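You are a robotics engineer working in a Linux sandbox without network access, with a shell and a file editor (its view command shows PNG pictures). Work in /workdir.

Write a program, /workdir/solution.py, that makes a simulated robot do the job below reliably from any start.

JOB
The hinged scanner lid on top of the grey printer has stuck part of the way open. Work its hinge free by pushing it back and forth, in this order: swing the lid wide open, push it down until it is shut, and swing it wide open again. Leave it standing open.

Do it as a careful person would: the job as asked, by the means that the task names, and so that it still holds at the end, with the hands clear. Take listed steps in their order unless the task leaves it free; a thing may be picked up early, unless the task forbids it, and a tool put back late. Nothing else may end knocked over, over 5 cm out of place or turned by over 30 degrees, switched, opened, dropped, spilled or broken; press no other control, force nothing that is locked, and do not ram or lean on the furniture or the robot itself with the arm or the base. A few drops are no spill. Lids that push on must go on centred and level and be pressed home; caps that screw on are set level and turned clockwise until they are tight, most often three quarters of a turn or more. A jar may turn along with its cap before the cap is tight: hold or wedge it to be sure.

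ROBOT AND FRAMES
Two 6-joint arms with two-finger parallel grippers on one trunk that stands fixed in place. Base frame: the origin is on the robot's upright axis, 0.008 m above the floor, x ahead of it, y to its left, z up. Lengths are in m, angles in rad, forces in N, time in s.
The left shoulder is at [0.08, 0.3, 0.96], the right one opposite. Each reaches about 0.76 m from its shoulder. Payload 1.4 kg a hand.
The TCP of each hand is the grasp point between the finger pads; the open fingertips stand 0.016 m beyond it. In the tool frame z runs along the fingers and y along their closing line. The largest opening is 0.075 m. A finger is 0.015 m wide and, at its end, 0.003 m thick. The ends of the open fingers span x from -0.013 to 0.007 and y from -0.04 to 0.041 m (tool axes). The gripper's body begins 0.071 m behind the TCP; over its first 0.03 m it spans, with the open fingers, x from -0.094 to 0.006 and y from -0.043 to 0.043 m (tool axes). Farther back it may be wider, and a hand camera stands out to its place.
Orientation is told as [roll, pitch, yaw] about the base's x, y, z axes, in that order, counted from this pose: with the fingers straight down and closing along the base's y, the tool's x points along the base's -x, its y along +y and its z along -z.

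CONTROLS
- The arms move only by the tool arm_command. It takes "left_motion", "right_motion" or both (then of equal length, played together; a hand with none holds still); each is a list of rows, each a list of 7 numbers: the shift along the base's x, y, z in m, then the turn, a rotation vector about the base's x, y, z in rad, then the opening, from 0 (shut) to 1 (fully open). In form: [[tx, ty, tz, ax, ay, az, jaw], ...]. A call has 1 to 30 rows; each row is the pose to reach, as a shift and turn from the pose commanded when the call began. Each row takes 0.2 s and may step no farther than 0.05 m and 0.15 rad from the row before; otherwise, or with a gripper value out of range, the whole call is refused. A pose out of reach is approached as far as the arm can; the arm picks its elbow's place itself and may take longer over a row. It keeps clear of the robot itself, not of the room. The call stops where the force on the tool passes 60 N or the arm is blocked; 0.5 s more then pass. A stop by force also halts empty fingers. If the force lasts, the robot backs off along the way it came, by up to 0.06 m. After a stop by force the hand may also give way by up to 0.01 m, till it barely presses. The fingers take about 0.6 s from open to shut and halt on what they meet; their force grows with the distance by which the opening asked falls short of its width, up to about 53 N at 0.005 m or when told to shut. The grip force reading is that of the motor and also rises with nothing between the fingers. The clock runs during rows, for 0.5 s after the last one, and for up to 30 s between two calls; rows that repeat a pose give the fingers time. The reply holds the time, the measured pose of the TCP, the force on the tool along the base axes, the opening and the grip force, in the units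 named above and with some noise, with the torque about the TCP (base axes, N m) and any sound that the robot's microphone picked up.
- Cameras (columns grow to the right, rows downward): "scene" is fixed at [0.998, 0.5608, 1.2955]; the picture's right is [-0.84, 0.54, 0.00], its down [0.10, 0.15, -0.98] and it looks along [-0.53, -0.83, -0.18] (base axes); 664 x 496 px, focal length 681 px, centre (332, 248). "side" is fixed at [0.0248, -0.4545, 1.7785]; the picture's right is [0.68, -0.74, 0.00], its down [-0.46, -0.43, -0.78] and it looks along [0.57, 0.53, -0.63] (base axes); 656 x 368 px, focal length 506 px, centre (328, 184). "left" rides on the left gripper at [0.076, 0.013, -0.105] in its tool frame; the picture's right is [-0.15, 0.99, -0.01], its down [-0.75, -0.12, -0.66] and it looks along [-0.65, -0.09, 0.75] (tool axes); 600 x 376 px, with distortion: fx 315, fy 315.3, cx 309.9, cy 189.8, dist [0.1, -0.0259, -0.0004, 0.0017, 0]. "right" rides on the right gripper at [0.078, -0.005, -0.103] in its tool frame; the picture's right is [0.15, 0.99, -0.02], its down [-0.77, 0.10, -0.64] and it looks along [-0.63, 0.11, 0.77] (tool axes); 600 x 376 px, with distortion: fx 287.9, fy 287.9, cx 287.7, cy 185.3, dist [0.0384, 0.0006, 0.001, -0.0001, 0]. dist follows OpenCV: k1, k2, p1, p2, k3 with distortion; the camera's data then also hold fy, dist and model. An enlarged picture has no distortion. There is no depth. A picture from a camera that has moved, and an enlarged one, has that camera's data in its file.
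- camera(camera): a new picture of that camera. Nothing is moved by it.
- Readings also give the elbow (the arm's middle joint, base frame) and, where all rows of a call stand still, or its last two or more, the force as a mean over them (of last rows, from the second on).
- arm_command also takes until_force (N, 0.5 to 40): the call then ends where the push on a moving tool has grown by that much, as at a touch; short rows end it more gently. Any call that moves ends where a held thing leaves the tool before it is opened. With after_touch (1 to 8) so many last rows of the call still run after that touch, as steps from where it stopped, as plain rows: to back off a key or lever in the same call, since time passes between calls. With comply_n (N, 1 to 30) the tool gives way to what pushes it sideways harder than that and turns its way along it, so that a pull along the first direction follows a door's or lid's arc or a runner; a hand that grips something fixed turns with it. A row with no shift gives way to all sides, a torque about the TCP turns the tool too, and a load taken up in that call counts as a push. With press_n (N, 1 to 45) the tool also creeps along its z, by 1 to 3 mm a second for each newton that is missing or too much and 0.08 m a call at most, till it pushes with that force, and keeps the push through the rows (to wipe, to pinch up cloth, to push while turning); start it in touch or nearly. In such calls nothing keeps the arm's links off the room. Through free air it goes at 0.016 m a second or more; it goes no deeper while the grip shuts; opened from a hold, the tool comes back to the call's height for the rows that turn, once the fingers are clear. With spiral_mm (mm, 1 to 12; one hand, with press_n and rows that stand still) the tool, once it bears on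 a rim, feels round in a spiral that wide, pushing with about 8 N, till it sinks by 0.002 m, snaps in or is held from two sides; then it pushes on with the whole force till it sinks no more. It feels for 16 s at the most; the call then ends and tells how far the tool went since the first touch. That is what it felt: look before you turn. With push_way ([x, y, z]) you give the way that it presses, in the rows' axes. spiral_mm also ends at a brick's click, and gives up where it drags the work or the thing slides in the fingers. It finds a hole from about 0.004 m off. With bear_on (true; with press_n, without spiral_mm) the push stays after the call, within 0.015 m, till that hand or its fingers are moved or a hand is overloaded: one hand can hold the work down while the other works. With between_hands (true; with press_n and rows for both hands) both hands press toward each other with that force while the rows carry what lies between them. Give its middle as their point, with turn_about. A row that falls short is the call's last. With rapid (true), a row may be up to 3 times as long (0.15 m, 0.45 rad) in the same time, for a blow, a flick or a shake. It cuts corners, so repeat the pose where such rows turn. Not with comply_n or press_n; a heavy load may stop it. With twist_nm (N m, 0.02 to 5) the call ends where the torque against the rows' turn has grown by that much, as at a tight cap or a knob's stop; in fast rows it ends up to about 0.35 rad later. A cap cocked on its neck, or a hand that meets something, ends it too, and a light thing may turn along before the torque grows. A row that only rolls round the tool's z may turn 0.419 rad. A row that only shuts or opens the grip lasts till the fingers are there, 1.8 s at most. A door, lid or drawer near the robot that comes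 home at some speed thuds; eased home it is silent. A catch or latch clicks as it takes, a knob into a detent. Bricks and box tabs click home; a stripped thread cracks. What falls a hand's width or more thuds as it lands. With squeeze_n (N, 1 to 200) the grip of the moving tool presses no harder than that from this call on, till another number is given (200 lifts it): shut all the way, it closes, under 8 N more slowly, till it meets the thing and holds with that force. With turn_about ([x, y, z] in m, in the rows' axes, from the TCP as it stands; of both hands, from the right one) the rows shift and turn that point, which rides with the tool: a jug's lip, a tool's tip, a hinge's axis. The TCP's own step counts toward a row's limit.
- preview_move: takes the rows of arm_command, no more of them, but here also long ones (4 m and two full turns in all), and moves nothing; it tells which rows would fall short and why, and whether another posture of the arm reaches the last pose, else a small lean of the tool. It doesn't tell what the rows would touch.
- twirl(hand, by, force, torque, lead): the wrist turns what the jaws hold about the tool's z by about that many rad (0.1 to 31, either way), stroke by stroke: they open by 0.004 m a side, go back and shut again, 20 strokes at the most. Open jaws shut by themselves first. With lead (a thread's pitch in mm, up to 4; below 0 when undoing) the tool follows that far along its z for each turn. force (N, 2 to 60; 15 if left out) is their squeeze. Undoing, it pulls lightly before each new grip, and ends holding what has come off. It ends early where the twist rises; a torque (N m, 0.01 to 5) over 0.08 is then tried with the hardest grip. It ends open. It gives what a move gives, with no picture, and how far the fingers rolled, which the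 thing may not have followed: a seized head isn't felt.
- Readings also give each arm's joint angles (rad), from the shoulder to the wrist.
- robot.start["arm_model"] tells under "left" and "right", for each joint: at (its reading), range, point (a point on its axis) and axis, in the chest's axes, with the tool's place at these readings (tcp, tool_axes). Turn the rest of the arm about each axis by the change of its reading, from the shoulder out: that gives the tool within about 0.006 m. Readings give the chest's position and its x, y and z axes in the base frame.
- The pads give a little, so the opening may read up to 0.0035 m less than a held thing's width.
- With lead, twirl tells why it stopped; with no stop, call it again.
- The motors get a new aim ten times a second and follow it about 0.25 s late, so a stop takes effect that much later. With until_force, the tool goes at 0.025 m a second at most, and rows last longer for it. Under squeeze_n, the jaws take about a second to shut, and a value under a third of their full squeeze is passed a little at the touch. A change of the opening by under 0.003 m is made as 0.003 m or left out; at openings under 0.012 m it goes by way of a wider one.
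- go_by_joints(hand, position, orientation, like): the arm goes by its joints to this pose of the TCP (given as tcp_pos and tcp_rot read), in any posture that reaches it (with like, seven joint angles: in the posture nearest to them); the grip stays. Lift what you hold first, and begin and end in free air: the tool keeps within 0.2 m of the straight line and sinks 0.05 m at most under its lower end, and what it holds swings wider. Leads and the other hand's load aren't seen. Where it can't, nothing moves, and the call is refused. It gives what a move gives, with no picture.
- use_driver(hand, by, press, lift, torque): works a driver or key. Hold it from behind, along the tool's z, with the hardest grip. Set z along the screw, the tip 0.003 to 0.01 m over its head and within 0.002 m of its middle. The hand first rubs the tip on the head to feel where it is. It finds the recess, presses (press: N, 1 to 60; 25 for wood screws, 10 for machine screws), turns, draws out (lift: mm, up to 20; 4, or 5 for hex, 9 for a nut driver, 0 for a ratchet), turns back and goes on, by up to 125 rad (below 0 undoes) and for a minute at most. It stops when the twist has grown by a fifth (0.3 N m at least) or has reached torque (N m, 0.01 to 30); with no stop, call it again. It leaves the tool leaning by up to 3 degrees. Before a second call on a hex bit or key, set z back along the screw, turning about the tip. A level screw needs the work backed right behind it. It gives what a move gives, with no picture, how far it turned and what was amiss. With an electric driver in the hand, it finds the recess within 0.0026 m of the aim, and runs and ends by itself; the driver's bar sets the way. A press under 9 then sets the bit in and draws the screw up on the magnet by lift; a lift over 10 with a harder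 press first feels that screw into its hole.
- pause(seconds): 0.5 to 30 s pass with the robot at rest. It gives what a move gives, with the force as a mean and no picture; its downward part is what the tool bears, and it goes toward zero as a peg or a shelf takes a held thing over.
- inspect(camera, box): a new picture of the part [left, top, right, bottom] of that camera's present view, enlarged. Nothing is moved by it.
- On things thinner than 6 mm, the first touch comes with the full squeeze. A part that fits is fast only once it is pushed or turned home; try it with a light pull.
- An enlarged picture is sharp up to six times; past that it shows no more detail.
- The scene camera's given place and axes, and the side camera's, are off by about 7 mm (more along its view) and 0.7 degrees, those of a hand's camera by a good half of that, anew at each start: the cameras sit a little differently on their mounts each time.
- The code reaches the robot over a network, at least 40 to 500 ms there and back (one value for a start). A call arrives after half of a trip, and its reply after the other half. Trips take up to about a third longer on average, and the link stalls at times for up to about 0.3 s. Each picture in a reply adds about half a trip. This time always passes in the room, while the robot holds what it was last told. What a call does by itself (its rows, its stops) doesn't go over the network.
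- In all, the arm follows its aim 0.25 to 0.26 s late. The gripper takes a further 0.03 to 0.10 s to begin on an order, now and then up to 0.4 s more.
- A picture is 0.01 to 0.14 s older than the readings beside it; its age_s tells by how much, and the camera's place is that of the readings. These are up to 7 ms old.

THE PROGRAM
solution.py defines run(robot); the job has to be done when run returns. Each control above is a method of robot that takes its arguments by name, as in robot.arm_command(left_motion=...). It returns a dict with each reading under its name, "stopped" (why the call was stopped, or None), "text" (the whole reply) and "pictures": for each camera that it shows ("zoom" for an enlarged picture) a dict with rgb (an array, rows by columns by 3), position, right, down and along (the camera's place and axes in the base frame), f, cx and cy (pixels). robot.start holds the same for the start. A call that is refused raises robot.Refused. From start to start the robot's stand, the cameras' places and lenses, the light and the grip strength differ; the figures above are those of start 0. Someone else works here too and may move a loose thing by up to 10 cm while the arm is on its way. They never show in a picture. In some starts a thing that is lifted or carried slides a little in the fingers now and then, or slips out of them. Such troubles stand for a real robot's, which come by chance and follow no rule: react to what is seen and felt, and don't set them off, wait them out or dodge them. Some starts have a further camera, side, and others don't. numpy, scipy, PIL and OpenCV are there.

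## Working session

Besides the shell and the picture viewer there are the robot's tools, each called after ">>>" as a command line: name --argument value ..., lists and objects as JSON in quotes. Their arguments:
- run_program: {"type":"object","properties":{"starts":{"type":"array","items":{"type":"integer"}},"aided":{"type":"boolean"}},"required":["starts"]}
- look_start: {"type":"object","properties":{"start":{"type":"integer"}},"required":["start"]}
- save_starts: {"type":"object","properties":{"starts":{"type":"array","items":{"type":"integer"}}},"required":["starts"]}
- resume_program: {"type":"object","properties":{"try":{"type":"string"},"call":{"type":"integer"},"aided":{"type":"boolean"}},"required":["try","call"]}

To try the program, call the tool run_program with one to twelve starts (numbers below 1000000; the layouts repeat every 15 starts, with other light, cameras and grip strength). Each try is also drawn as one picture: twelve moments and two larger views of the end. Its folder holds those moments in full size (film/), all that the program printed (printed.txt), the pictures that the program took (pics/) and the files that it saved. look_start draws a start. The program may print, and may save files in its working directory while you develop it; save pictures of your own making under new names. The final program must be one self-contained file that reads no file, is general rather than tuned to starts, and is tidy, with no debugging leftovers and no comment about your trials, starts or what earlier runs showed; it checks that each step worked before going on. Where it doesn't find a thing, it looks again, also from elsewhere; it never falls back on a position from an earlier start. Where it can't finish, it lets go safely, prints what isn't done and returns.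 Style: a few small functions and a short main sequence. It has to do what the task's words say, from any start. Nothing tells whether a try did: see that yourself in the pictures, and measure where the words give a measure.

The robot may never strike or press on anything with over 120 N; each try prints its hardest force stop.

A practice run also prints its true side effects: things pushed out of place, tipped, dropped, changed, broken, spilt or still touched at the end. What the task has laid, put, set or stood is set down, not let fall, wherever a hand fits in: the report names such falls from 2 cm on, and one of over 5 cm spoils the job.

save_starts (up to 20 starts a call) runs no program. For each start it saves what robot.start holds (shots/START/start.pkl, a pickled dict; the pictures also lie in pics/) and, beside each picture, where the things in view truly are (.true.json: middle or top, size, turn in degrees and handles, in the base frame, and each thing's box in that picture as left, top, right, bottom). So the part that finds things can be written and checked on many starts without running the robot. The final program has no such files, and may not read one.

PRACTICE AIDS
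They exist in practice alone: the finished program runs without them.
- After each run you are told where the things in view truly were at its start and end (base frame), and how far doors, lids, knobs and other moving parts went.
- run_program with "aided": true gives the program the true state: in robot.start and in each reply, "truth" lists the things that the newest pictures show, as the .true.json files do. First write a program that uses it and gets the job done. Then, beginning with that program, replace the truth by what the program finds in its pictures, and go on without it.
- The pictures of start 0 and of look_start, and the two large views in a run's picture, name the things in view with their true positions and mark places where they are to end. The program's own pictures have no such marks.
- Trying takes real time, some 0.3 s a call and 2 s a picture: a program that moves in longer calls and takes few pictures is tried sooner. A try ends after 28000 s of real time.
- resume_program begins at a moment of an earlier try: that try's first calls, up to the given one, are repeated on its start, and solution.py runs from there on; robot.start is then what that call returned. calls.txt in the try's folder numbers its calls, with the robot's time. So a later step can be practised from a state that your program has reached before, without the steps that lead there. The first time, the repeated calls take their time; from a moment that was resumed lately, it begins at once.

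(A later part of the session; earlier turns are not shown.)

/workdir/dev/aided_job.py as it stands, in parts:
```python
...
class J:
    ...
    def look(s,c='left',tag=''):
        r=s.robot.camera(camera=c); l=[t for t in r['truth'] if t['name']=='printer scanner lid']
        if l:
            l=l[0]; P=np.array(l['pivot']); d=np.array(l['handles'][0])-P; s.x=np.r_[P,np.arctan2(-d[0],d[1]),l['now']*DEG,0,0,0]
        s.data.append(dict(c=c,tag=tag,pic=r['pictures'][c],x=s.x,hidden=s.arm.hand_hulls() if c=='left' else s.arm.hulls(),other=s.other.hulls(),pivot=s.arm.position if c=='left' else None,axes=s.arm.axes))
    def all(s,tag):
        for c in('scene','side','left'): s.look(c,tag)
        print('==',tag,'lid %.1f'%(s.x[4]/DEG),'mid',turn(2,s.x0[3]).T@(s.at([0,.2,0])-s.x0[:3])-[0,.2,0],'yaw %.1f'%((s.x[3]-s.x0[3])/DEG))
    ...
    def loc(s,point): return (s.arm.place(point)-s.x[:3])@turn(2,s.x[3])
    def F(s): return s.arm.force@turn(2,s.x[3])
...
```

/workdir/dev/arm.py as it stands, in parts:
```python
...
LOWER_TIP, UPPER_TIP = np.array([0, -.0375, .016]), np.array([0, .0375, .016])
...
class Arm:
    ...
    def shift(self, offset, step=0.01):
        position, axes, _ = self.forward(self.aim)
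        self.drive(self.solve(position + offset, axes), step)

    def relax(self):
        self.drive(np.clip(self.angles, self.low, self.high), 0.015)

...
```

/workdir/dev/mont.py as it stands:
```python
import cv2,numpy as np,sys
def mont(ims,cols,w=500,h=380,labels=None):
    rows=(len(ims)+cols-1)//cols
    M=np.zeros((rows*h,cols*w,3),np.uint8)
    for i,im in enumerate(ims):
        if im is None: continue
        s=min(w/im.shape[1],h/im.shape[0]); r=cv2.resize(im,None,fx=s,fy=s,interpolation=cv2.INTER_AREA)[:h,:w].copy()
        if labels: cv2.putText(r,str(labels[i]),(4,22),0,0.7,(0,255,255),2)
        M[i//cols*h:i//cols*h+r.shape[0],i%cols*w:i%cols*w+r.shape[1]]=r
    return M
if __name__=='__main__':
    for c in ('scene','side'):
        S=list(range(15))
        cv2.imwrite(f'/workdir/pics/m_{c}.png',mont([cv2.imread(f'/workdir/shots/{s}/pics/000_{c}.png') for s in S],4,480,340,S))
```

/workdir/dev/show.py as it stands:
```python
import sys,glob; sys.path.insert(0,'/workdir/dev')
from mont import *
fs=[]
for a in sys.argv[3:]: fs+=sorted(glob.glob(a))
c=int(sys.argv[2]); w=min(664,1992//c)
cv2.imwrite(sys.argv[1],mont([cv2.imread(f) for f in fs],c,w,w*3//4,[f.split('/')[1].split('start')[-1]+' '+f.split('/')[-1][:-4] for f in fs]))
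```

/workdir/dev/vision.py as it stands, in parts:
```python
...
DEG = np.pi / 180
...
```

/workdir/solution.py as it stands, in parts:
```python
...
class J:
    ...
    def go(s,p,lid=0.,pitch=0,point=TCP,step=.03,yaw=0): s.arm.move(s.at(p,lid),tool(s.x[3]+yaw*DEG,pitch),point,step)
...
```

```bash
cd /workdir && cat runs/008_start5/printed.txt | cut -c1-200
```

```text
== view lid 13.3 mid [ 0. -0.  0.] yaw 0.0
  a 12.2 tip [-0.     0.273 -0.   ] F [0.3 0.6 1.6] lead [ 0.    0.02  0.   -0.02  0.    0.  ]
  a 12.3 tip [ 0.     0.274 -0.   ] F [-2.1  6.8 -1.3] lead [ 0.    0.01 -0.01 -0.01 -0.    0.  ]
  a 12.4 tip [ 0.     0.273 -0.   ] F [-2.7  9.6 -2.1] lead [ 0.    0.   -0.01 -0.02 -0.01 -0.  ]
  a 12.5 tip [ 0.     0.273 -0.   ] F [-1.8  9.1 -2.2] lead [ 0.   -0.01 -0.01 -0.05 -0.01 -0.01]
  a 12.6 tip [0.    0.273 0.   ] F [-1.3  4.8 -2.7] lead [ 0.   -0.01 -0.   -0.07 -0.01 -0.01]
  a 12.7 tip [0.001 0.273 0.   ] F [ 1.4 -4.7 -0.8] lead [ 0.   -0.02 -0.01 -0.07 -0.01 -0.02]
  a 12.7 tip [ 0.     0.273 -0.   ] F [ 0.4 -1.5 -2. ] lead [ 0.   -0.03 -0.02 -0.07 -0.01 -0.02]
  a 12.8 tip [0.    0.273 0.   ] F [-1.2  5.9 -5.3] lead [ 0.   -0.03 -0.03 -0.08 -0.01 -0.02]
  a 12.9 tip [ 0.     0.273 -0.   ] F [-1.4  2.  -4.6] lead [ 0.   -0.04 -0.03 -0.09 -0.   -0.02]
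  a 13.0 tip [ 0.001  0.273 -0.   ] F [-1.   2.5 -6. ] lead [ 0.   -0.04 -0.03 -0.11 -0.   -0.02]
  a 13.1 tip [ 0.     0.274 -0.   ] F [ 0.7  1.6 -6.3] lead [ 0.   -0.05 -0.04 -0.12 -0.   -0.02]
  a 13.2 tip [0.001 0.274 0.   ] F [ 0.   3.9 -9.1] lead [ 0.   -0.05 -0.04 -0.14 -0.   -0.02]
  a 13.2 tip [0.001 0.274 0.   ] F [-0.3 -0.3 -5.4] lead [ 0.   -0.06 -0.04 -0.16 -0.   -0.03]
  a 13.3 tip [0.    0.274 0.   ] F [ 1.2 -3.1 -5.2] lead [ 0.   -0.06 -0.04 -0.18 -0.   -0.03]
  a 13.4 tip [0.    0.274 0.   ] F [ 0.3  2.1 -7.7] lead [ 0.   -0.07 -0.05 -0.19 -0.   -0.03]
  a 13.4 tip [0.    0.274 0.   ] F [-1.6  8.4 -8.9] lead [ 0.01 -0.07 -0.05 -0.2  -0.01 -0.03]
  a 13.6 tip [0.    0.274 0.   ] F [ 0.6  1.6 -7.8] lead [ 0.01 -0.08 -0.06 -0.22 -0.01 -0.04]
  a 13.7 tip [0.    0.274 0.   ] F [ -1.3   7.5 -10.7] lead [ 0.01 -0.08 -0.06 -0.24 -0.01 -0.04]
  a 13.7 tip [0.    0.274 0.   ] F [ 1.   0.2 -8.8] lead [ 0.01 -0.08 -0.07 -0.26 -0.01 -0.05]
  a 13.8 tip [ 0.     0.274 -0.   ] F [  0.1   1.1 -10.3] lead [ 0.01 -0.09 -0.08 -0.27 -0.01 -0.05]
  a 14.0 tip [0.001 0.274 0.   ] F [  0.4   8.3 -12.9] lead [ 0.01 -0.09 -0.08 -0.28 -0.01 -0.06]
  a 16.4 tip [0.001 0.275 0.   ] F [ -1.5   8.1 -12.4] lead [ 0.01 -0.09 -0.07 -0.3  -0.01 -0.06]
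  a 18.2 tip [0.001 0.275 0.   ] F [ -1.8  10.9 -12.5] lead [ 0.01 -0.09 -0.07 -0.29 -0.02 -0.06]
  a 20.5 tip [0.001 0.275 0.   ] F [ -3.7  21.  -15. ] lead [ 0.01 -0.1  -0.07 -0.29 -0.02 -0.06]
  a 22.0 tip [0.    0.275 0.   ] F [ -4.   26.  -16.2] lead [ 0.01 -0.09 -0.08 -0.28 -0.01 -0.06]
force
  relaxed a 20.6 F [ 1.5 -5.5  1.7]
== open lid 21.4 mid [ 0. -0.  0.] yaw -0.0
== out lid 21.4 mid [ 0. -0.  0.] yaw -0.0
gap 0.0109
  pull [0. 0. 0.] [-1.3  5.3  0.4] 0.0109
  pull [0.001 0.001 0.001] [  5.  -12.9  -1.5] 0.0109
  pull [0.002 0.002 0.001] [  9.7 -28.8  -5.2] 0.0109
  pull [0.001 0.005 0.001] [  9.5 -31.5  -5.2] 0.0107
  pull [-0.001  0.01   0.001] [  7.9 -30.4  -5.3] 0.0107
  pull [-0.003  0.015  0.001] [  7.5 -33.2  -6.2] 0.0107
  pull [-0.005  0.02   0.001] [  6.5 -33.1  -5.4] 0.0107
  pull [-0.006  0.025 -0.001] [  6.7 -34.3  -8. ] 0.0107
  pull [-0.008  0.032  0.001] [  4.9 -29.4  -5.2] 0.0109
  pull [-0.01   0.037  0.   ] [  4.3 -30.1  -7. ] 0.0109
  pull [-0.011  0.042 -0.001] [  3.1 -31.6  -6.9] 0.0109
  pull [-0.012  0.046 -0.002] [  4.2 -33.   -7.9] 0.0109
  pull [-0.013  0.044 -0.   ]
== pulled lid 21.1 mid [-0.007  0.04   0.   ] yaw 2.6
  a 20.0 tip [-0.     0.274 -0.   ] F [ 1.4 -1.7  1.2] lead [ 0.01  0.01  0.01 -0.02  0.01  0.  ]
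  a 20.2 tip [-0.001  0.274 -0.   ] F [-0.   7.9 -1.6] lead [ 0.    0.01 -0.02 -0.02 -0.   -0.  ]
  a 20.3 tip [-0.001  0.272 -0.   ] F [-1.2  9.6 -2.3] lead [ 0.    0.01 -0.02 -0.04 -0.01 -0.01]
  a 20.4 tip [-0.     0.272 -0.   ] F [-0.7  6.  -0.3] lead [-0.    0.   -0.02 -0.06 -0.02 -0.01]
  a 20.4 tip [ 0.002  0.273 -0.   ] F [-0.3  0.2 -1.4] lead [ 0.   -0.   -0.02 -0.08 -0.02 -0.01]
  a 20.5 tip [-0.     0.272 -0.   ] F [-0.2  6.4 -2. ] lead [ 0.   -0.   -0.02 -0.1  -0.02 -0.02]
  a 20.6 tip [-0.001  0.272  0.   ] F [-3.4 12.6 -4. ] lead [-0.   -0.01 -0.03 -0.12 -0.03 -0.02]
  a 20.7 tip [-0.     0.272  0.   ] F [-2.4  8.7 -2.7] lead [-0.   -0.01 -0.04 -0.13 -0.03 -0.02]
  a 20.7 tip [0.001 0.272 0.   ] F [-2.2 14.8 -5.3] lead [ 0.   -0.01 -0.04 -0.15 -0.02 -0.03]
  a 20.8 tip [0.    0.273 0.   ] F [-1.3 11.9 -5.7] lead [ 0.   -0.01 -0.05 -0.16 -0.02 -0.03]
  a 20.9 tip [-0.     0.271  0.   ] F [-2.5 16.3 -5.6] lead [ 0.   -0.02 -0.05 -0.18 -0.02 -0.04]
  a 21.0 tip [-0.     0.272 -0.   ] F [-2.6 13.1 -5.5] lead [ 0.01 -0.02 -0.05 -0.2  -0.02 -0.04]
  a 21.1 tip [-0.     0.272  0.   ] F [-1.6 13.6 -5.5] lead [ 0.01 -0.03 -0.06 -0.22 -0.02 -0.05]
  a 21.2 tip [-0.     0.272 -0.   ] F [-1.2 11.4 -5.3] lead [ 0.01 -0.03 -0.06 -0.23 -0.02 -0.05]
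  a 21.4 tip [ 0.     0.272 -0.   ] F [-2.9 18.8 -8.9] lead [ 0.01 -0.04 -0.07 -0.24 -0.02 -0.05]
  a 21.8 tip [ 0.     0.272 -0.   ] F [-1.7 17.1 -9.1] lead [ 0.01 -0.04 -0.07 -0.26 -0.02 -0.06]
  a 22.4 tip [0.    0.272 0.   ] F [-4.1 15.3 -9.6] lead [ 0.01 -0.05 -0.08 -0.27 -0.02 -0.05]
  a 23.3 tip [ 0.     0.273 -0.   ] F [ -2.1  15.  -11.1] lead [ 0.01 -0.05 -0.09 -0.27 -0.03 -0.05]
  a 25.5 tip [ 0.     0.273 -0.   ] F [ -3.7  15.2 -13.4] lead [ 0.01 -0.06 -0.08 -0.26 -0.03 -0.04]
  a 27.3 tip [ 0.     0.273 -0.   ] F [ -1.1  14.3 -10.3] lead [ 0.01 -0.06 -0.08 -0.25 -0.03 -0.05]
  a 28.7 tip [ 0.001  0.274 -0.   ] F [ -1.8  13.8 -12.4] lead [ 0.01 -0.06 -0.08 -0.26 -0.02 -0.05]
  a 30.1 tip [0.001 0.274 0.   ] F [ -1.6  14.7 -12.4] lead [ 0.01 -0.06 -0.08 -0.27 -0.02 -0.05]
  a 32.2 tip [0.001 0.274 0.   ] F [ -1.3  14.1 -11.6] lead [ 0.01 -0.07 -0.07 -0.27 -0.02 -0.05]
  a 33.6 tip [0.001 0.275 0.   ] F [ -1.4  15.5 -13.4] lead [ 0.01 -0.05 -0.1  -0.26 -0.01 -0.05]
  a 33.7 tip [ 0.001  0.274 -0.   ] F [ -0.7  16.6 -11.3] lead [ 0.01 -0.06 -0.08 -0.33 -0.02 -0.06]
  a 33.7 tip [0.001 0.274 0.   ] F [-0.4  8.6 -4.4] lead [ 0.01 -0.05 -0.09 -0.37 -0.04 -0.07]
  a 33.8 tip [ 0.001  0.274 -0.   ] F [-1.  12.9 -5.5] lead [ 0.01 -0.03 -0.1  -0.41 -0.06 -0.08]
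  relaxed a 32.5 F [ 0.7 -4.7  1.4]
== open lid 33.2 mid [-0.008  0.04   0.   ] yaw 2.7
  a 37.1 tip [-0.002  0.29   0.037] F [ 0.3 -0.4  1.9] lead [ 0.    0.02 -0.   -0.   -0.01 -0.01]
  a 36.0 tip [-0.002  0.286  0.036] F [ 1.4 -5.1  1.7] lead [-0.    0.01 -0.01  0.05 -0.   -0.  ]
  a 34.8 tip [-0.001  0.288  0.036] F [ 0.7 -7.2  2.4] lead [-0.    0.    0.01  0.05 -0.    0.  ]
  a 33.5 tip [-0.001  0.288  0.036] F [ 0.8 -8.4  2.5] lead [-0.    0.    0.01  0.06 -0.    0.  ]
  a 31.9 tip [0.    0.288 0.036] F [  0.7 -11.    4.2] lead [-0.    0.01  0.01  0.07 -0.    0.  ]
  a 30.6 tip [0.    0.287 0.036] F [ 1.1 -8.8  4. ] lead [-0.    0.01  0.02  0.07 -0.    0.  ]
  a 28.7 tip [-0.     0.286  0.036] F [ 0.1 -5.5  3.3] lead [-0.    0.01  0.01  0.08 -0.01  0.  ]
  a 27.2 tip [-0.     0.286  0.036] F [ 0.8 -8.7  3.9] lead [-0.    0.01  0.02  0.08 -0.01 -0.  ]
  a 25.5 tip [-0.     0.285  0.036] F [ 1.9 -8.9  4.4] lead [-0.    0.01  0.02  0.08 -0.01 -0.  ]
  a 24.0 tip [-0.     0.285  0.036] F [ 0.6 -6.6  4. ] lead [-0.    0.01  0.03  0.09  0.   -0.  ]
  a 21.5 tip [-0.     0.285  0.036] F [ 0.4 -4.   1.4] lead [-0.    0.01  0.02  0.08  0.01  0.  ]
  a 19.8 tip [0.    0.285 0.036] F [-0.2 -6.9  3.4] lead [-0.    0.01  0.02  0.08  0.01  0.01]
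  a 17.8 tip [-0.001  0.285  0.036] F [ 1.8 -6.8  3.9] lead [-0.    0.01  0.02  0.09  0.01  0.01]
  a 15.0 tip [-0.     0.285  0.036] F [ 0.3 -2.9  1.2] lead [-0.    0.01  0.02  0.07  0.    0.01]
  a 13.5 tip [-0.001  0.285  0.036] F [ 0.4 -3.8  2.8] lead [-0.    0.01  0.01  0.08  0.01  0.01]
  a 11.8 tip [-0.     0.285  0.036] F [-0.3 -5.9  3.5] lead [-0.01  0.01  0.01  0.09  0.    0.01]
  a 9.0 tip [-0.001  0.286  0.036] F [ 0.7 -5.1  2.7] lead [-0.01  0.02  0.01  0.08  0.    0.01]
  a 7.7 tip [-0.001  0.287  0.036] F [-0.9  2.9  0.8] lead [-0.01  0.03  0.    0.08  0.01  0.01]
  a 6.6 tip [-0.001  0.287  0.036] F [-0.5  6.   1.9] lead [-0.    0.03 -0.    0.08  0.01  0.01]
  a 5.4 tip [-0.     0.287  0.036] F [-1.2  5.6  2.9] lead [-0.    0.04  0.01  0.07  0.02  0.01]
  a 3.0 tip [-0.     0.285  0.036] F [-1.   1.   3.8] lead [-0.    0.03  0.03  0.04  0.02  0.01]
  a 2.0 tip [0.001 0.282 0.036] F [-1.3 -1.9  4.1] lead [-0.    0.03  0.02  0.07  0.01  0.01]
  a 1.9 tip [0.001 0.282 0.036] F [-0.9  1.2  3.4] lead [-0.    0.03  0.02  0.1   0.01  0.01]
  a 1.8 tip [0.001 0.283 0.036] F [-0.9  1.7  1.4] lead [-0.    0.03  0.02  0.14  0.01  0.02]
  relaxed a 2.4 F [-1.   1.7 -0.2]
== shut lid 2.4 mid [-0.007  0.04   0.   ] yaw 2.6
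  touch [ 0.008  0.316 -0.016] [0.6 4.  1. ]
  touch [ 0.009  0.314 -0.015] [-0.   4.5  1.5]
  touch [ 0.009  0.311 -0.016] [-0.8  5.1  1.6]
  touch [ 0.009  0.307 -0.015] [-0.8  5.3  0.4]
  touch [ 0.01   0.304 -0.014] [-0.7  5.4  1.8]
  touch [ 0.01   0.301 -0.014] [-0.   4.5  1.6]
  touch [ 0.01   0.299 -0.015] [0.2 5.1 0.9]
  touch [ 0.01   0.296 -0.015] [-0.3  7.7  0.6]
  touch [ 0.01   0.296 -0.016] [-2.  16.   3.5]
== touch lid 2.4 mid [-0.007  0.04   0.   ] yaw 2.6
  a -4.7 tip [0.011 0.3   0.01 ] F [ 0.1 -5.2 -1.6] lead [-0.   -0.02  0.01  0.   -0.    0.  ]
  a -3.1 tip [0.009 0.307 0.01 ] F [ 0.1 -4.3 -2.3] lead [-0.   -0.01  0.01 -0.01 -0.    0.  ]
  a -1.7 tip [0.009 0.307 0.01 ] F [-0.2 -2.1 -1.6] lead [-0.   -0.02  0.    0.   -0.    0.  ]
  a -0.1 tip [0.011 0.308 0.01 ] F [ 0.2 -0.2 -2.4] lead [-0.   -0.02 -0.01  0.01 -0.   -0.  ]
  a 1.8 tip [0.01  0.307 0.01 ] F [-0.5 -1.5 -2.4] lead [-0.   -0.02 -0.01  0.01 -0.    0.  ]
  a 1.9 tip [0.01  0.308 0.01 ] F [ 0.3 -3.1 -3.9] lead [-0.   -0.03 -0.01 -0.   -0.    0.  ]
  a 2.0 tip [0.01  0.308 0.01 ] F [ 0.3  1.5 -6.5] lead [ 0.   -0.03 -0.02 -0.03 -0.   -0.  ]
  a 2.0 tip [0.009 0.308 0.01 ] F [-0.4  3.2 -4.6] lead [ 0.   -0.03 -0.02 -0.05 -0.   -0.01]
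  a 2.1 tip [0.009 0.308 0.01 ] F [-0.7  3.7 -4.8] lead [-0.   -0.04 -0.03 -0.07 -0.   -0.01]
  a 2.2 tip [0.009 0.308 0.01 ] F [-1.7  3.5 -5. ] lead [-0.   -0.04 -0.03 -0.1  -0.   -0.02]
  a 2.3 tip [0.01  0.307 0.01 ] F [-0.2  1.4 -5.5] lead [-0.   -0.05 -0.03 -0.12 -0.   -0.03]
  a 2.4 tip [0.01  0.307 0.01 ] F [-0.5  1.  -5.9] lead [-0.   -0.05 -0.04 -0.14 -0.   -0.03]
  a 2.5 tip [0.01  0.307 0.01 ] F [-1.2  4.8 -6.1] lead [-0.   -0.06 -0.04 -0.15 -0.   -0.04]
  a 2.6 tip [0.009 0.307 0.01 ] F [-0.4  2.6 -7.9] lead [-0.   -0.06 -0.05 -0.17 -0.01 -0.04]
  a 2.7 tip [0.009 0.307 0.01 ] F [-0.3  3.  -7.4] lead [-0.   -0.07 -0.05 -0.18 -0.01 -0.04]
  a 2.8 tip [0.01  0.307 0.01 ] F [-1.   1.9 -8.8] lead [-0.   -0.07 -0.06 -0.19 -0.   -0.05]
  a 2.9 tip [0.01  0.308 0.01 ] F [  0.    2.6 -10.7] lead [ 0.   -0.08 -0.07 -0.2  -0.   -0.05]
  a 2.9 tip [0.009 0.307 0.01 ] F [ -1.9   7.7 -10.1] lead [ 0.   -0.08 -0.07 -0.22 -0.   -0.05]
  a 3.1 tip [0.01  0.307 0.01 ] F [ -1.8   7.  -11.7] lead [ 0.   -0.09 -0.08 -0.24 -0.01 -0.05]
  a 3.2 tip [0.01  0.307 0.01 ] F [ -2.    7.1 -11.7] lead [-0.   -0.09 -0.08 -0.26 -0.01 -0.05]
  a 3.4 tip [0.011 0.307 0.01 ] F [ -1.2   6.8 -11.7] lead [ 0.   -0.1  -0.08 -0.28 -0.01 -0.05]
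  a 5.3 tip [0.01  0.307 0.01 ] F [ -1.4   6.  -12.1] lead [ 0.   -0.09 -0.08 -0.29 -0.02 -0.05]
  a 9.1 tip [0.01  0.307 0.01 ] F [ -1.1   4.4 -11.7] lead [ 0.   -0.09 -0.08 -0.27 -0.01 -0.05]
  a 13.0 tip [0.01  0.307 0.01 ] F [ -1.8   5.7 -11.7] lead [ 0.   -0.09 -0.08 -0.23 -0.01 -0.05]
  a 15.5 tip [0.01  0.308 0.01 ] F [ -1.9  11.9 -12.1] lead [ 0.   -0.09 -0.08 -0.23 -0.   -0.05]
  relaxed a 14.4 F [ 0.8 -2.8  0.5]
== ajar lid 15.0 mid [-0.008  0.04   0.   ] yaw 2.7
  a 13.8 tip [-0.001  0.275 -0.   ] F [-1.1  2.8  0.8] lead [ 0.    0.01  0.01 -0.04  0.    0.  ]
  a 13.9 tip [-0.     0.274  0.   ] F [0.4 2.7 0.1] lead [-0.    0.    0.   -0.04 -0.01  0.  ]
  a 14.0 tip [ 0.     0.274 -0.   ] F [-0.4  4.1 -1.3] lead [-0.   -0.   -0.01 -0.04 -0.01 -0.  ]
  a 14.1 tip [ 0.001  0.274 -0.   ] F [-0.8  6.7 -1.3] lead [-0.   -0.01 -0.02 -0.04 -0.01 -0.  ]
  a 14.1 tip [-0.     0.273 -0.   ] F [-1.3  6.2 -3.3] lead [-0.   -0.01 -0.03 -0.05 -0.01 -0.01]
  a 14.2 tip [0.001 0.274 0.   ] F [-1.2  4.6 -3.1] lead [ 0.   -0.01 -0.03 -0.07 -0.01 -0.01]
  a 14.3 tip [0.    0.274 0.   ] F [-1.8  6.8 -4.8] lead [ 0.   -0.02 -0.04 -0.08 -0.01 -0.01]
  a 14.4 tip [-0.     0.274  0.   ] F [-0.8  7.2 -4.2] lead [ 0.   -0.02 -0.04 -0.1  -0.01 -0.02]
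  a 14.5 tip [-0.001  0.274  0.   ] F [-1.4  9.7 -4.2] lead [ 0.   -0.02 -0.04 -0.12 -0.01 -0.03]
  a 14.5 tip [-0.001  0.274 -0.   ] F [-0.9  9.2 -4.8] lead [ 0.   -0.03 -0.05 -0.14 -0.01 -0.03]
  a 14.7 tip [0.    0.274 0.   ] F [-1.8 11.  -6.3] lead [ 0.   -0.03 -0.05 -0.16 -0.01 -0.03]
  a 14.7 tip [-0.     0.274  0.   ] F [-1.7 10.9 -6.5] lead [ 0.   -0.03 -0.06 -0.18 -0.01 -0.04]
  a 14.8 tip [ 0.     0.274 -0.   ] F [-1.6 10.  -6. ] lead [ 0.   -0.04 -0.06 -0.2  -0.02 -0.04]
  a 14.9 tip [-0.     0.274  0.   ] F [-2.  13.7 -6.3] lead [ 0.   -0.04 -0.07 -0.22 -0.02 -0.04]
  a 15.1 tip [-0.     0.274 -0.   ] F [-0.6  7.  -6.6] lead [ 0.   -0.04 -0.07 -0.24 -0.02 -0.04]
  a 15.1 tip [-0.     0.273  0.   ] F [-2.8 14.7 -8. ] lead [ 0.01 -0.05 -0.07 -0.26 -0.02 -0.05]
  a 15.2 tip [ 0.     0.273 -0.   ] F [-3.1 13.3 -7.1] lead [ 0.01 -0.05 -0.07 -0.29 -0.02 -0.05]
  a 16.3 tip [-0.     0.273 -0.   ] F [-2.5 12.9 -7.2] lead [ 0.01 -0.06 -0.07 -0.29 -0.03 -0.06]
  a 17.6 tip [-0.     0.274  0.   ] F [ -2.3  15.1 -10.3] lead [ 0.01 -0.06 -0.08 -0.28 -0.02 -0.06]
  a 19.4 tip [-0.     0.274 -0.   ] F [ -2.2  13.5 -10.8] lead [ 0.01 -0.06 -0.09 -0.26 -0.02 -0.06]
  a 21.6 tip [0.    0.274 0.   ] F [-2.2 12.2 -9.9] lead [ 0.01 -0.06 -0.09 -0.25 -0.02 -0.06]
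  a 23.4 tip [-0.     0.275  0.   ] F [ -0.7  11.4 -11.9] lead [ 0.01 -0.06 -0.09 -0.26 -0.02 -0.05]
  a 25.6 tip [0.    0.275 0.   ] F [ -0.4  10.4 -11.1] lead [ 0.01 -0.07 -0.08 -0.27 -0.02 -0.05]
  a 27.1 tip [ 0.     0.276 -0.   ] F [ -1.4  14.6 -13.9] lead [ 0.01 -0.06 -0.09 -0.27 -0.02 -0.05]
  a 29.2 tip [0.    0.276 0.   ] F [ -1.4  16.7 -13.5] lead [ 0.01 -0.06 -0.09 -0.26 -0.01 -0.05]
  a 31.8 tip [ 0.     0.276 -0.   ] F [ -0.6  13.2 -12.8] lead [ 0.01 -0.06 -0.09 -0.26 -0.01 -0.06]
  a 33.6 tip [ 0.     0.276 -0.   ] F [ -1.5  16.3 -13.9] lead [ 0.01 -0.06 -0.1  -0.26 -0.02 -0.05]
  a 33.7 tip [0.    0.276 0.   ] F [ -1.4  14.8 -10. ] lead [ 0.01 -0.05 -0.07 -0.34 -0.03 -0.06]
  a 33.7 tip [0.001 0.275 0.   ] F [-2.3 13.3 -5.5] lead [ 0.01 -0.04 -0.07 -0.4  -0.04 -0.07]
  a 33.8 tip [ 0.     0.275 -0.   ] F [-2.7 21.7 -6. ] lead [ 0.01 -0.03 -0.07 -0.46 -0.05 -0.08]
  relaxed a 32.0 F [-1.  -0.1 -0.4]
== open lid 33.2 mid [-0.008  0.04   0.   ] yaw 2.7
== out lid 33.2 mid [-0.008  0.04   0.   ] yaw 2.7
== end lid 33.2 mid [-0.008  0.04   0.   ] yaw 2.7
```

```bash
cd /workdir && cut -c1-110 runs/008_start5/calls.txt | sed -n 118,142p; ls runs/008_start5 runs/008_start5/pics
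```

```text
118 149.5 s arm_command
119 150.9 s arm_command
120 152.1 s arm_command
121 153.2 s arm_command
122 154.4 s arm_command
123 155.6 s arm_command
124 156.7 s arm_command
125 157.9 s arm_command
126 159.1 s arm_command
127 160.4 s arm_command
128 161.6 s arm_command
129 162.8 s arm_command
130 163.9 s arm_command
131 165.7 s arm_command
132 165.8 s camera
133 165.8 s camera
134 165.9 s camera
135 168.5 s arm_command
136 171.9 s arm_command
137 171.9 s camera
138 173.6 s arm_command
139 173.6 s camera
140 175.0 s arm_command
141 176.0 s arm_command
142 176.9 s arm_command
runs/008_start5:
calls.txt
data.pkl
film
film.png
pics
printed.txt
solution.py

runs/008_start5/pics:
000_left.json
000_left.png
000_right.json
000_right.png
000_scene.json
000_scene.png
000_side.json
000_side.png
001_scene.json
001_scene.png
002_side.json
002_side.png
007_scene.json
007_scene.png
008_side.json
008_side.png
009_left.json
009_left.png
013_left.json
013_left.png
047_scene.json
047_scene.png
048_side.json
048_side.png
049_left.json
049_left.png
052_scene.json
052_scene.png
053_side.json
053_side.png
054_left.json
054_left.png
057_left.json
057_left.png
079_scene.json
079_scene.png
080_side.json
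080_side.png
081_left.json
081_left.png
083_left.json
083_left.png
087_left.json
087_left.png
123_scene.json
123_scene.png
124_side.json
124_side.png
125_left.json
125_left.png
156_scene.json
156_scene.png
157_side.json
157_side.png
158_left.json
158_left.png
161_left.json
161_left.png
163_left.json
163_left.png
175_scene.json
175_scene.png
176_side.json
176_side.png
177_left.json
177_left.png
207_scene.json
207_scene.png
208_side.json
208_side.png
209_left.json
209_left.png
213_left.json
213_left.png
249_scene.json
249_scene.png
250_side.json
250_side.png
251_left.json
251_left.png
254_scene.json
254_scene.png
255_side.json
255_side.png
256_left.json
256_left.png
258_scene.json
258_scene.png
259_side.json
259_side.png
260_left.json
260_left.png
```

```bash
cd /workdir && cp solution.py dev/aided_full.py && sed -n '1,/^def job/p' dev/aided_job.py | head -n -1 > dev/jbase.py && cat > dev/t1.py <<'E'
def run(robot):
    s=J(robot); arm=s.arm
    for i in range(10):
        arm.shift([0,0,-.008]); s.look('side')
        print('tip',s.loc(UPPER_TIP),'low',s.loc(LOWER_TIP),'F',np.round(s.F(),1),'lead',np.round(arm.aim-arm.angles,2),'lid %.1f'%(s.x[4]/DEG))
        if s.F()[2]>25: break
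    arm.relax(); s.all('shut')
    arm.shift([0,0,.02]); s.all('free')
E
cat dev/vision.py dev/arm.py dev/jbase.py dev/t1.py > solution.py; python3 dev/show.py /tmp/a.png 2 'runs/008_start5/pics/15[678]*.png' 'runs/008_start5/pics/16[13]*.png'
```

```text
(no output)
```

>>> resume_program --try "008_start5" --call 131 --aided true

```text
start 5: the program ran to its end; ended at 180 s after 30 calls; force stops 0; side effects: printer lid is still touched; picture: runs/009_start5/film.png
truly, at the start (base frame, m): printer scanner lid middle [0.792, -0.183, 1.032], turned to 13.3 degrees (shut 0.0, open 36.0); printer clean button middle [0.448, -0.177, 0.868], slid to -0.0 (shut 0.0, open 0.003); printer copy button middle [0.477, -0.149, 0.868], slid to -0.0 (shut 0.0, open 0.003); printer scan button middle [0.509, -0.118, 0.868], slid to -0.0 (shut 0.0, open 0.003); printer power button middle [0.542, -0.086, 0.868], slid to -0.0 (shut 0.0, open 0.003); dresser top right drawer middle [0.546, -0.181, 0.594], slid to 0.0 (shut 0.0, open 0.304); paper stack middle [0.632, -0.108, 0.749], turned -136.0 degrees; printer paper tray middle [0.64, -0.116, 0.737], slid to 0.0 (shut 0.0, open 0.17); shredder mode dial middle [0.536, 0.287, 0.465], turned to 0.0 degrees (shut 0.0, open 120.0)
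truly, at the end (base frame, m): printer scanner lid middle [0.753, -0.15, 1.007], turned to 2.2 degrees (shut 0.0, open 36.0); printer power button middle [0.506, -0.072, 0.868], slid to -0.0 (shut 0.0, open 0.003); printer scan button middle [0.475, -0.105, 0.868], slid to -0.0 (shut 0.0, open 0.003); printer middle [0.71, -0.126, 0.841], turned -133.0 degrees; printer copy button middle [0.444, -0.138, 0.868], slid to -0.0 (shut 0.0, open 0.003); paper stack middle [0.597, -0.089, 0.749], turned -133.0 degrees; printer paper tray middle [0.605, -0.096, 0.737], slid to 0.0007 (shut 0.0, open 0.17); dresser top right drawer middle [0.546, -0.181, 0.594], slid to 0.0 (shut 0.0, open 0.304)
truly, parts that move: printer scanner lid turns from 0 (shut) to 36 (open) degrees: 13.3 at the start, 2.2 to 33.2 on the way, 2.2 at the end; printer clean button slides from 0 (shut) to 3 (open) mm: -0 at the start, -0 to -0 on the way, -0 at the end; printer copy button slides from 0 (shut) to 3 (open) mm: -0 at the start, -0 to -0 on the way, -0 at the end; printer scan button slides from 0 (shut) to 3 (open) mm: -0 at the start, -0 to -0 on the way, -0 at the end; printer power button slides from 0 (shut) to 3 (open) mm: -0 at the start, -0 to -0 on the way, -0 at the end; dresser top right drawer slides from 0 (shut) to 304 (open) mm: 0 at the start, 0 to 0 on the way, 0 at the end; printer paper tray slides from 0 (shut) to 170 (open) mm: 0 at the start, 0 to 0.7 on the way, 0.7 at the end; shredder mode dial turns from 0 (shut) to 120 (open) degrees: 0 at the start, 0 to 0 on the way, 0 at the end
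tip [-0.001  0.28   0.047] low [ 0.     0.32  -0.016] F [ 0.7 -1.2  1.5] lead [-0.    0.01  0.01 -0.01  0.   -0.  ] lid 2.4
tip [-0.001  0.279  0.047] low [ 0.001  0.318 -0.017] F [-0.4 -0.1  2. ] lead [-0.    0.01  0.02 -0.01  0.   -0.  ] lid 2.4
tip [-0.001  0.278  0.046] low [ 0.001  0.316 -0.018] F [0.5 0.5 3.2] lead [-0.    0.02  0.02  0.    0.   -0.  ] lid 2.4
tip [-0.001  0.276  0.046] low [ 0.001  0.313 -0.02 ] F [0.2 0.2 4.1] lead [-0.    0.02  0.02  0.02  0.   -0.  ] lid 2.4
tip [-0.001  0.275  0.045] low [ 0.002  0.31  -0.021] F [-0.6  1.9  3.7] lead [-0.    0.03  0.02  0.03  0.    0.  ] lid 2.4
tip [-0.001  0.274  0.045] low [ 0.002  0.308 -0.022] F [-0.1  1.   4.8] lead [-0.    0.04  0.02  0.05 -0.    0.  ] lid 2.4
tip [-0.     0.272  0.045] low [ 0.002  0.304 -0.023] F [-0.6  1.8  5.2] lead [-0.    0.04  0.03  0.06 -0.    0.  ] lid 2.4
tip [0.    0.27  0.044] low [ 0.003  0.302 -0.024] F [-1.1  4.3  4.7] lead [-0.    0.05  0.03  0.07 -0.    0.  ] lid 2.4
tip [0.    0.269 0.044] low [ 0.004  0.299 -0.025] F [-1.7  1.1  7. ] lead [-0.    0.05  0.03  0.07 -0.    0.  ] lid 2.3
tip [0.001 0.269 0.043] low [ 0.005  0.299 -0.026] F [-1.7  9.   7.3] lead [-0.    0.06  0.04  0.06 -0.    0.01] lid 2.2
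== shut lid 2.2 mid [0. 0. 0.] yaw 0.0
== free lid 2.2 mid [0. 0. 0.] yaw 0.0
```

View /tmp/a.png

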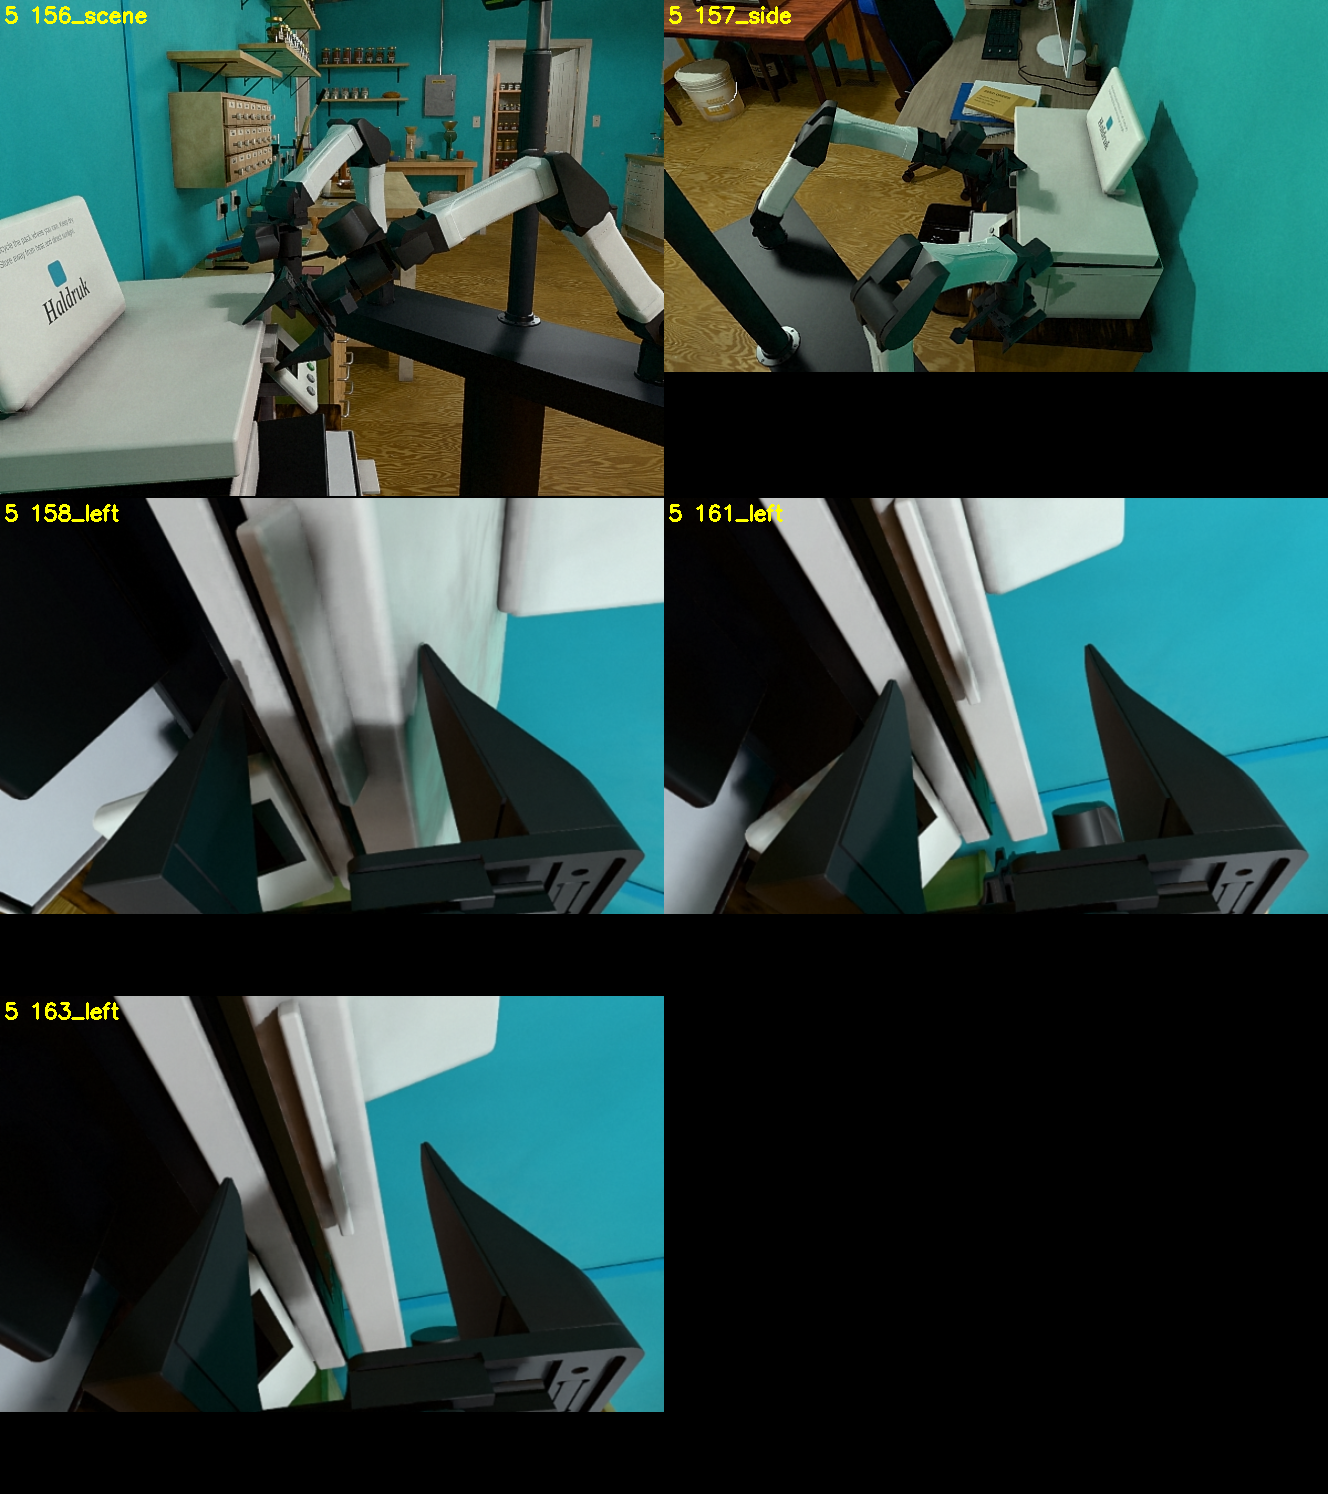

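```bash
cd /workdir && cat > dev/t1.py <<'E'
def run(robot):
    s=J(robot); arm=s.arm
    oc=robot.arm_command
    class W:
        start=robot.start
        def arm_command(self,**k):
            r=oc(**k)
            ex={a:b for a,b in r.items() if a not in robot.start and a not in('text','truth')}
            if ex: print(ex)
            return r
    arm.robot=W()
    for i in range(16):
        p=s.loc(UPPER_TIP)
        s.go([0,.285,p[2]-.012],0,-35,UPPER_TIP,.008); s.look('side')
        print('tip',s.loc(UPPER_TIP),'low',s.loc(LOWER_TIP),'F',np.round(s.F(),1),'lead',np.round(arm.aim-arm.angles,2),'lid %.1f'%(s.x[4]/DEG))
        if s.F()[2]>25: break
    arm.relax(); s.all('shut')
    s.go([0,.285,.07],0,-35,UPPER_TIP,.008); s.all('free')
E
cat dev/vision.py dev/arm.py dev/jbase.py dev/t1.py > solution.py
```

```text
(no output)
```

>>> resume_program --try "008_start5" --call 131 --aided true

```text
start 5: the program ran to its end; ended at 191 s after 42 calls; force stops 0; side effects: the hand isn't clear of printer lid; picture: runs/010_start5/film.png
truly, at the start (base frame, m): printer scanner lid middle [0.792, -0.183, 1.032], turned to 13.3 degrees (shut 0.0, open 36.0); printer clean button middle [0.448, -0.177, 0.868], slid to -0.0 (shut 0.0, open 0.003); printer copy button middle [0.477, -0.149, 0.868], slid to -0.0 (shut 0.0, open 0.003); printer scan button middle [0.509, -0.118, 0.868], slid to -0.0 (shut 0.0, open 0.003); printer power button middle [0.542, -0.086, 0.868], slid to -0.0 (shut 0.0, open 0.003); dresser top right drawer middle [0.546, -0.181, 0.594], slid to 0.0 (shut 0.0, open 0.304); paper stack middle [0.632, -0.108, 0.749], turned -136.0 degrees; printer paper tray middle [0.64, -0.116, 0.737], slid to 0.0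 (shut 0.0, open 0.17); shredder mode dial middle [0.536, 0.287, 0.465], turned to 0.0 degrees (shut 0.0, open 120.0)
truly, at the end (base frame, m): printer scanner lid middle [0.752, -0.15, 1.006], turned to 1.9 degrees (shut 0.0, open 36.0); printer power button middle [0.506, -0.072, 0.868], slid to -0.0 (shut 0.0, open 0.003); printer scan button middle [0.475, -0.105, 0.868], slid to -0.0 (shut 0.0, open 0.003); printer copy button middle [0.444, -0.138, 0.868], slid to -0.0 (shut 0.0, open 0.003); printer middle [0.71, -0.126, 0.841], turned -133.0 degrees; paper stack middle [0.597, -0.089, 0.749], turned -133.0 degrees; printer paper tray middle [0.605, -0.096, 0.737], slid to 0.0007 (shut 0.0, open 0.17); dresser top right drawer middle [0.546, -0.181, 0.594], slid to 0.0 (shut 0.0, open 0.304)
truly, parts that move: printer scanner lid turns from 0 (shut) to 36 (open) degrees: 13.3 at the start, 1.9 to 13.3 on the way, 1.9 at the end; printer clean button slides from 0 (shut) to 3 (open) mm: -0 at the start, -0 to -0 on the way, -0 at the end; printer copy button slides from 0 (shut) to 3 (open) mm: -0 at the start, -0 to -0 on the way, -0 at the end; printer scan button slides from 0 (shut) to 3 (open) mm: -0 at the start, -0 to -0 on the way, -0 at the end; printer power button slides from 0 (shut) to 3 (open) mm: -0 at the start, -0 to -0 on the way, -0 at the end; dresser top right drawer slides from 0 (shut) to 304 (open) mm: 0 at the start, 0 to 0 on the way, 0 at the end; printer paper tray slides from 0 (shut) to 170 (open) mm: 0 at the start, 0 to 0.7 on the way, 0.7 at the end; shredder mode dial turns from 0 (shut) to 120 (open) degrees: 0 at the start, 0 to 0 on the way, 0 at the end
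tip [-0.     0.281  0.047] low [ 0.001  0.322 -0.016] F [-0.1  1.6 -0.2] lead [-0.    0.    0.    0.03  0.    0.01] lid 2.4
tip [-0.     0.282  0.046] low [ 0.     0.323 -0.016] F [-0.9  1.2 -0.1] lead [-0.    0.01  0.01  0.04  0.    0.01] lid 2.4
tip [-0.001  0.282  0.046] low [-0.     0.323 -0.017] F [ 0.5 -3.   2.9] lead [-0.01  0.01  0.03  0.05 -0.    0.01] lid 2.4
tip [-0.     0.282  0.045] low [ 0.     0.323 -0.017] F [ 0.4 -3.8  4.7] lead [-0.01  0.02  0.03  0.07 -0.    0.01] lid 2.4
tip [0.    0.282 0.044] low [ 0.001  0.323 -0.018] F [-0.5 -3.   5. ] lead [-0.01  0.02  0.03  0.1  -0.    0.01] lid 2.4
tip [-0.     0.282  0.044] low [ 0.     0.323 -0.019] F [ 0.  -3.8  5.8] lead [-0.01  0.03  0.03  0.13  0.    0.02] lid 2.3
tip [-0.     0.282  0.043] low [ 0.     0.324 -0.02 ] F [-0.5 -1.3  5.7] lead [-0.01  0.04  0.04  0.15  0.    0.02] lid 2.3
tip [-0.     0.282  0.042] low [ 0.     0.324 -0.02 ] F [-1.2  2.3  4.8] lead [-0.01  0.05  0.05  0.15  0.01  0.02] lid 2.3
tip [-0.     0.283  0.041] low [ 0.     0.324 -0.021] F [-0.9  1.1  7.2] lead [-0.01  0.05  0.05  0.17  0.01  0.02] lid 2.3
tip [0.    0.283 0.04 ] low [ 0.001  0.324 -0.022] F [-1.6  1.9  7.7] lead [-0.01  0.06  0.05  0.18  0.01  0.03] lid 2.2
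tip [-0.     0.283  0.039] low [ 0.     0.325 -0.023] F [-1.9  3.7  8.9] lead [-0.01  0.07  0.06  0.19  0.01  0.03] lid 2.2
tip [0.    0.283 0.039] low [ 0.     0.325 -0.024] F [-1.2  2.6 10.7] lead [-0.01  0.08  0.06  0.21  0.01  0.03] lid 2.1
tip [0.    0.283 0.038] low [ 0.001  0.325 -0.025] F [-2.3  6.2 10.1] lead [-0.01  0.09  0.07  0.21  0.01  0.03] lid 2.1
tip [0.    0.283 0.037] low [ 0.     0.324 -0.026] F [-3.6  6.3 13.2] lead [-0.01  0.1   0.07  0.23  0.02  0.03] lid 2.0
tip [0.    0.283 0.036] low [ 0.001  0.325 -0.026] F [-3.  12.1 12.5] lead [-0.01  0.11  0.07  0.23  0.02  0.03] lid 2.0
tip [-0.     0.283  0.035] low [ 0.     0.324 -0.027] F [-3.5 11.8 14.2] lead [-0.01  0.12  0.08  0.24  0.02  0.03] lid 1.9
== shut lid 1.9 mid [0. 0. 0.] yaw 0.0
== free lid 1.9 mid [0. 0. 0.] yaw 0.0
```

```bash
cd /workdir && sed -i 's/p\[2\]-.012/p[2]-.025/; s/range(16)/range(24)/; s/F()\[2\]>25/F()[2]>42/' dev/t1.py && cat dev/vision.py dev/arm.py dev/jbase.py dev/t1.py > solution.py
```

```text
(no output)
```

>>> resume_program --try "008_start5" --call 131 --aided true

```text
start 5: the program crashed; ended at 183 s after 23 calls; force stops 0; side effects: printer lid is still touched; picture: runs/011_start5/film.png
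truly, at the start (base frame, m): printer scanner lid middle [0.792, -0.183, 1.032], turned to 13.3 degrees (shut 0.0, open 36.0); printer clean button middle [0.448, -0.177, 0.868], slid to -0.0 (shut 0.0, open 0.003); printer copy button middle [0.477, -0.149, 0.868], slid to -0.0 (shut 0.0, open 0.003); printer scan button middle [0.509, -0.118, 0.868], slid to -0.0 (shut 0.0, open 0.003); printer power button middle [0.542, -0.086, 0.868], slid to -0.0 (shut 0.0, open 0.003); dresser top right drawer middle [0.546, -0.181, 0.594], slid to 0.0 (shut 0.0, open 0.304); paper stack middle [0.632, -0.108, 0.749], turned -136.0 degrees; printer paper tray middle [0.64, -0.116, 0.737], slid to 0.0 (shut 0.0, open 0.17); shredder mode dial middle [0.536, 0.287, 0.465], turned to 0.0 degrees (shut 0.0, open 120.0)
truly, at the end (base frame, m): printer scanner lid middle [0.753, -0.15, 1.006], turned to 2.0 degrees (shut 0.0, open 36.0); printer power button middle [0.506, -0.072, 0.868], slid to -0.0 (shut 0.0, open 0.003); printer scan button middle [0.475, -0.105, 0.868], slid to -0.0 (shut 0.0, open 0.003); printer copy button middle [0.444, -0.138, 0.868], slid to -0.0 (shut 0.0, open 0.003); printer middle [0.71, -0.126, 0.841], turned -133.0 degrees; paper stack middle [0.597, -0.089, 0.749], turned -133.0 degrees; printer paper tray middle [0.605, -0.096, 0.737], slid to 0.0007 (shut 0.0, open 0.17); dresser top right drawer middle [0.546, -0.181, 0.594], slid to 0.0 (shut 0.0, open 0.304)
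truly, parts that move: printer scanner lid turns from 0 (shut) to 36 (open) degrees: 13.3 at the start, 1.7 to 13.3 on the way, 2 at the end; printer clean button slides from 0 (shut) to 3 (open) mm: -0 at the start, -0 to -0 on the way, -0 at the end; printer copy button slides from 0 (shut) to 3 (open) mm: -0 at the start, -0 to -0 on the way, -0 at the end; printer scan button slides from 0 (shut) to 3 (open) mm: -0 at the start, -0 to -0 on the way, -0 at the end; printer power button slides from 0 (shut) to 3 (open) mm: -0 at the start, -0 to -0 on the way, -0 at the end; dresser top right drawer slides from 0 (shut) to 304 (open) mm: 0 at the start, 0 to 0 on the way, 0 at the end; printer paper tray slides from 0 (shut) to 170 (open) mm: 0 at the start, 0 to 0.7 on the way, 0.7 at the end; shredder mode dial turns from 0 (shut) to 120 (open) degrees: 0 at the start, 0 to 0 on the way, 0 at the end
tip [0.    0.28  0.046] low [ 0.001  0.319 -0.018] F [-0.5  3.6  1.2] lead [-0.    0.01  0.02  0.03  0.    0.01] lid 2.4
tip [0.    0.28  0.045] low [ 0.001  0.319 -0.019] F [-0.7  1.9  4.6] lead [-0.    0.03  0.02  0.07  0.    0.01] lid 2.4
tip [-0.     0.28   0.044] low [ 0.001  0.319 -0.02 ] F [0.2 0.6 6.5] lead [-0.    0.04  0.03  0.1  -0.    0.01] lid 2.4
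tip [-0.001  0.28   0.043] low [ 0.     0.319 -0.021] F [-0.7  2.9  7.8] lead [-0.01  0.06  0.04  0.14 -0.    0.02] lid 2.3
tip [0.    0.28  0.041] low [ 0.001  0.32  -0.023] F [-1.7  3.3  9.8] lead [-0.01  0.08  0.05  0.17 -0.    0.02] lid 2.2
tip [0.    0.28  0.038] low [ 0.001  0.32  -0.025] F [-3.4  5.1 11.2] lead [-0.01  0.1   0.06  0.21 -0.    0.03] lid 2.1
tip [0.    0.28  0.036] low [ 0.001  0.32  -0.027] F [-3.8  8.1 14.7] lead [-0.01  0.11  0.07  0.23  0.01  0.03] lid 2.0
tip [0.    0.28  0.034] low [ 0.001  0.32  -0.029] F [-2.9 12.3 16. ] lead [-0.01  0.13  0.08  0.25  0.01  0.04] lid 1.9
tip [0.001 0.278 0.033] low [ 0.002  0.317 -0.031] F [-3.  11.5 17.8] lead [-0.01  0.14  0.1   0.28  0.02  0.04] lid 1.7
tip [0.001 0.278 0.029] low [ 0.002  0.318 -0.035] F [-3.8 11.2 18.1] lead [-0.01  0.15  0.11  0.33  0.02  0.05] lid 1.7
{'stops so far': 1, 'stopped in row 4 (left hand)': 'the arm was blocked (hand on something outside); the commanded pose is now the measured one'}
Traceback (most recent call last):
  File "solution.py", line 357, in run
    s.go([0,.285,p[2]-.025],0,-35,UPPER_TIP,.008); s.look('side')
    ~~~~^^^^^^^^^^^^^^^^^^^^^^^^^^^^^^^^^^^^^^^^^
  File "solution.py", line 320, in go
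    def go(s,p,lid=0.,pitch=0,point=TCP,step=.03,yaw=0): s.arm.move(s.at(p,lid),tool(s.x[3]+yaw*DEG,pitch),point,step)
                                                         ~~~~~~~~~~^^^^^^^^^^^^^^^^^^^^^^^^^^^^^^^^^^^^^^^^^^^^^^^^^^^
  File "solution.py", line 278, in move
    self.drive(self.solve(position, axes, point, lead) + lead, step)
    ~~~~~~~~~~^^^^^^^^^^^^^^^^^^^^^^^^^^^^^^^^^^^^^^^^^^^^^^^^^^^^^^
  File "solution.py", line 273, in drive
    raise Failure(f"the arm was stopped ({reply['stopped']})")
<run_path>.Failure: the arm was stopped (stopped in row 4 (left hand): the arm was blocked (hand on something outside); the commanded pose is now the measured one)
```

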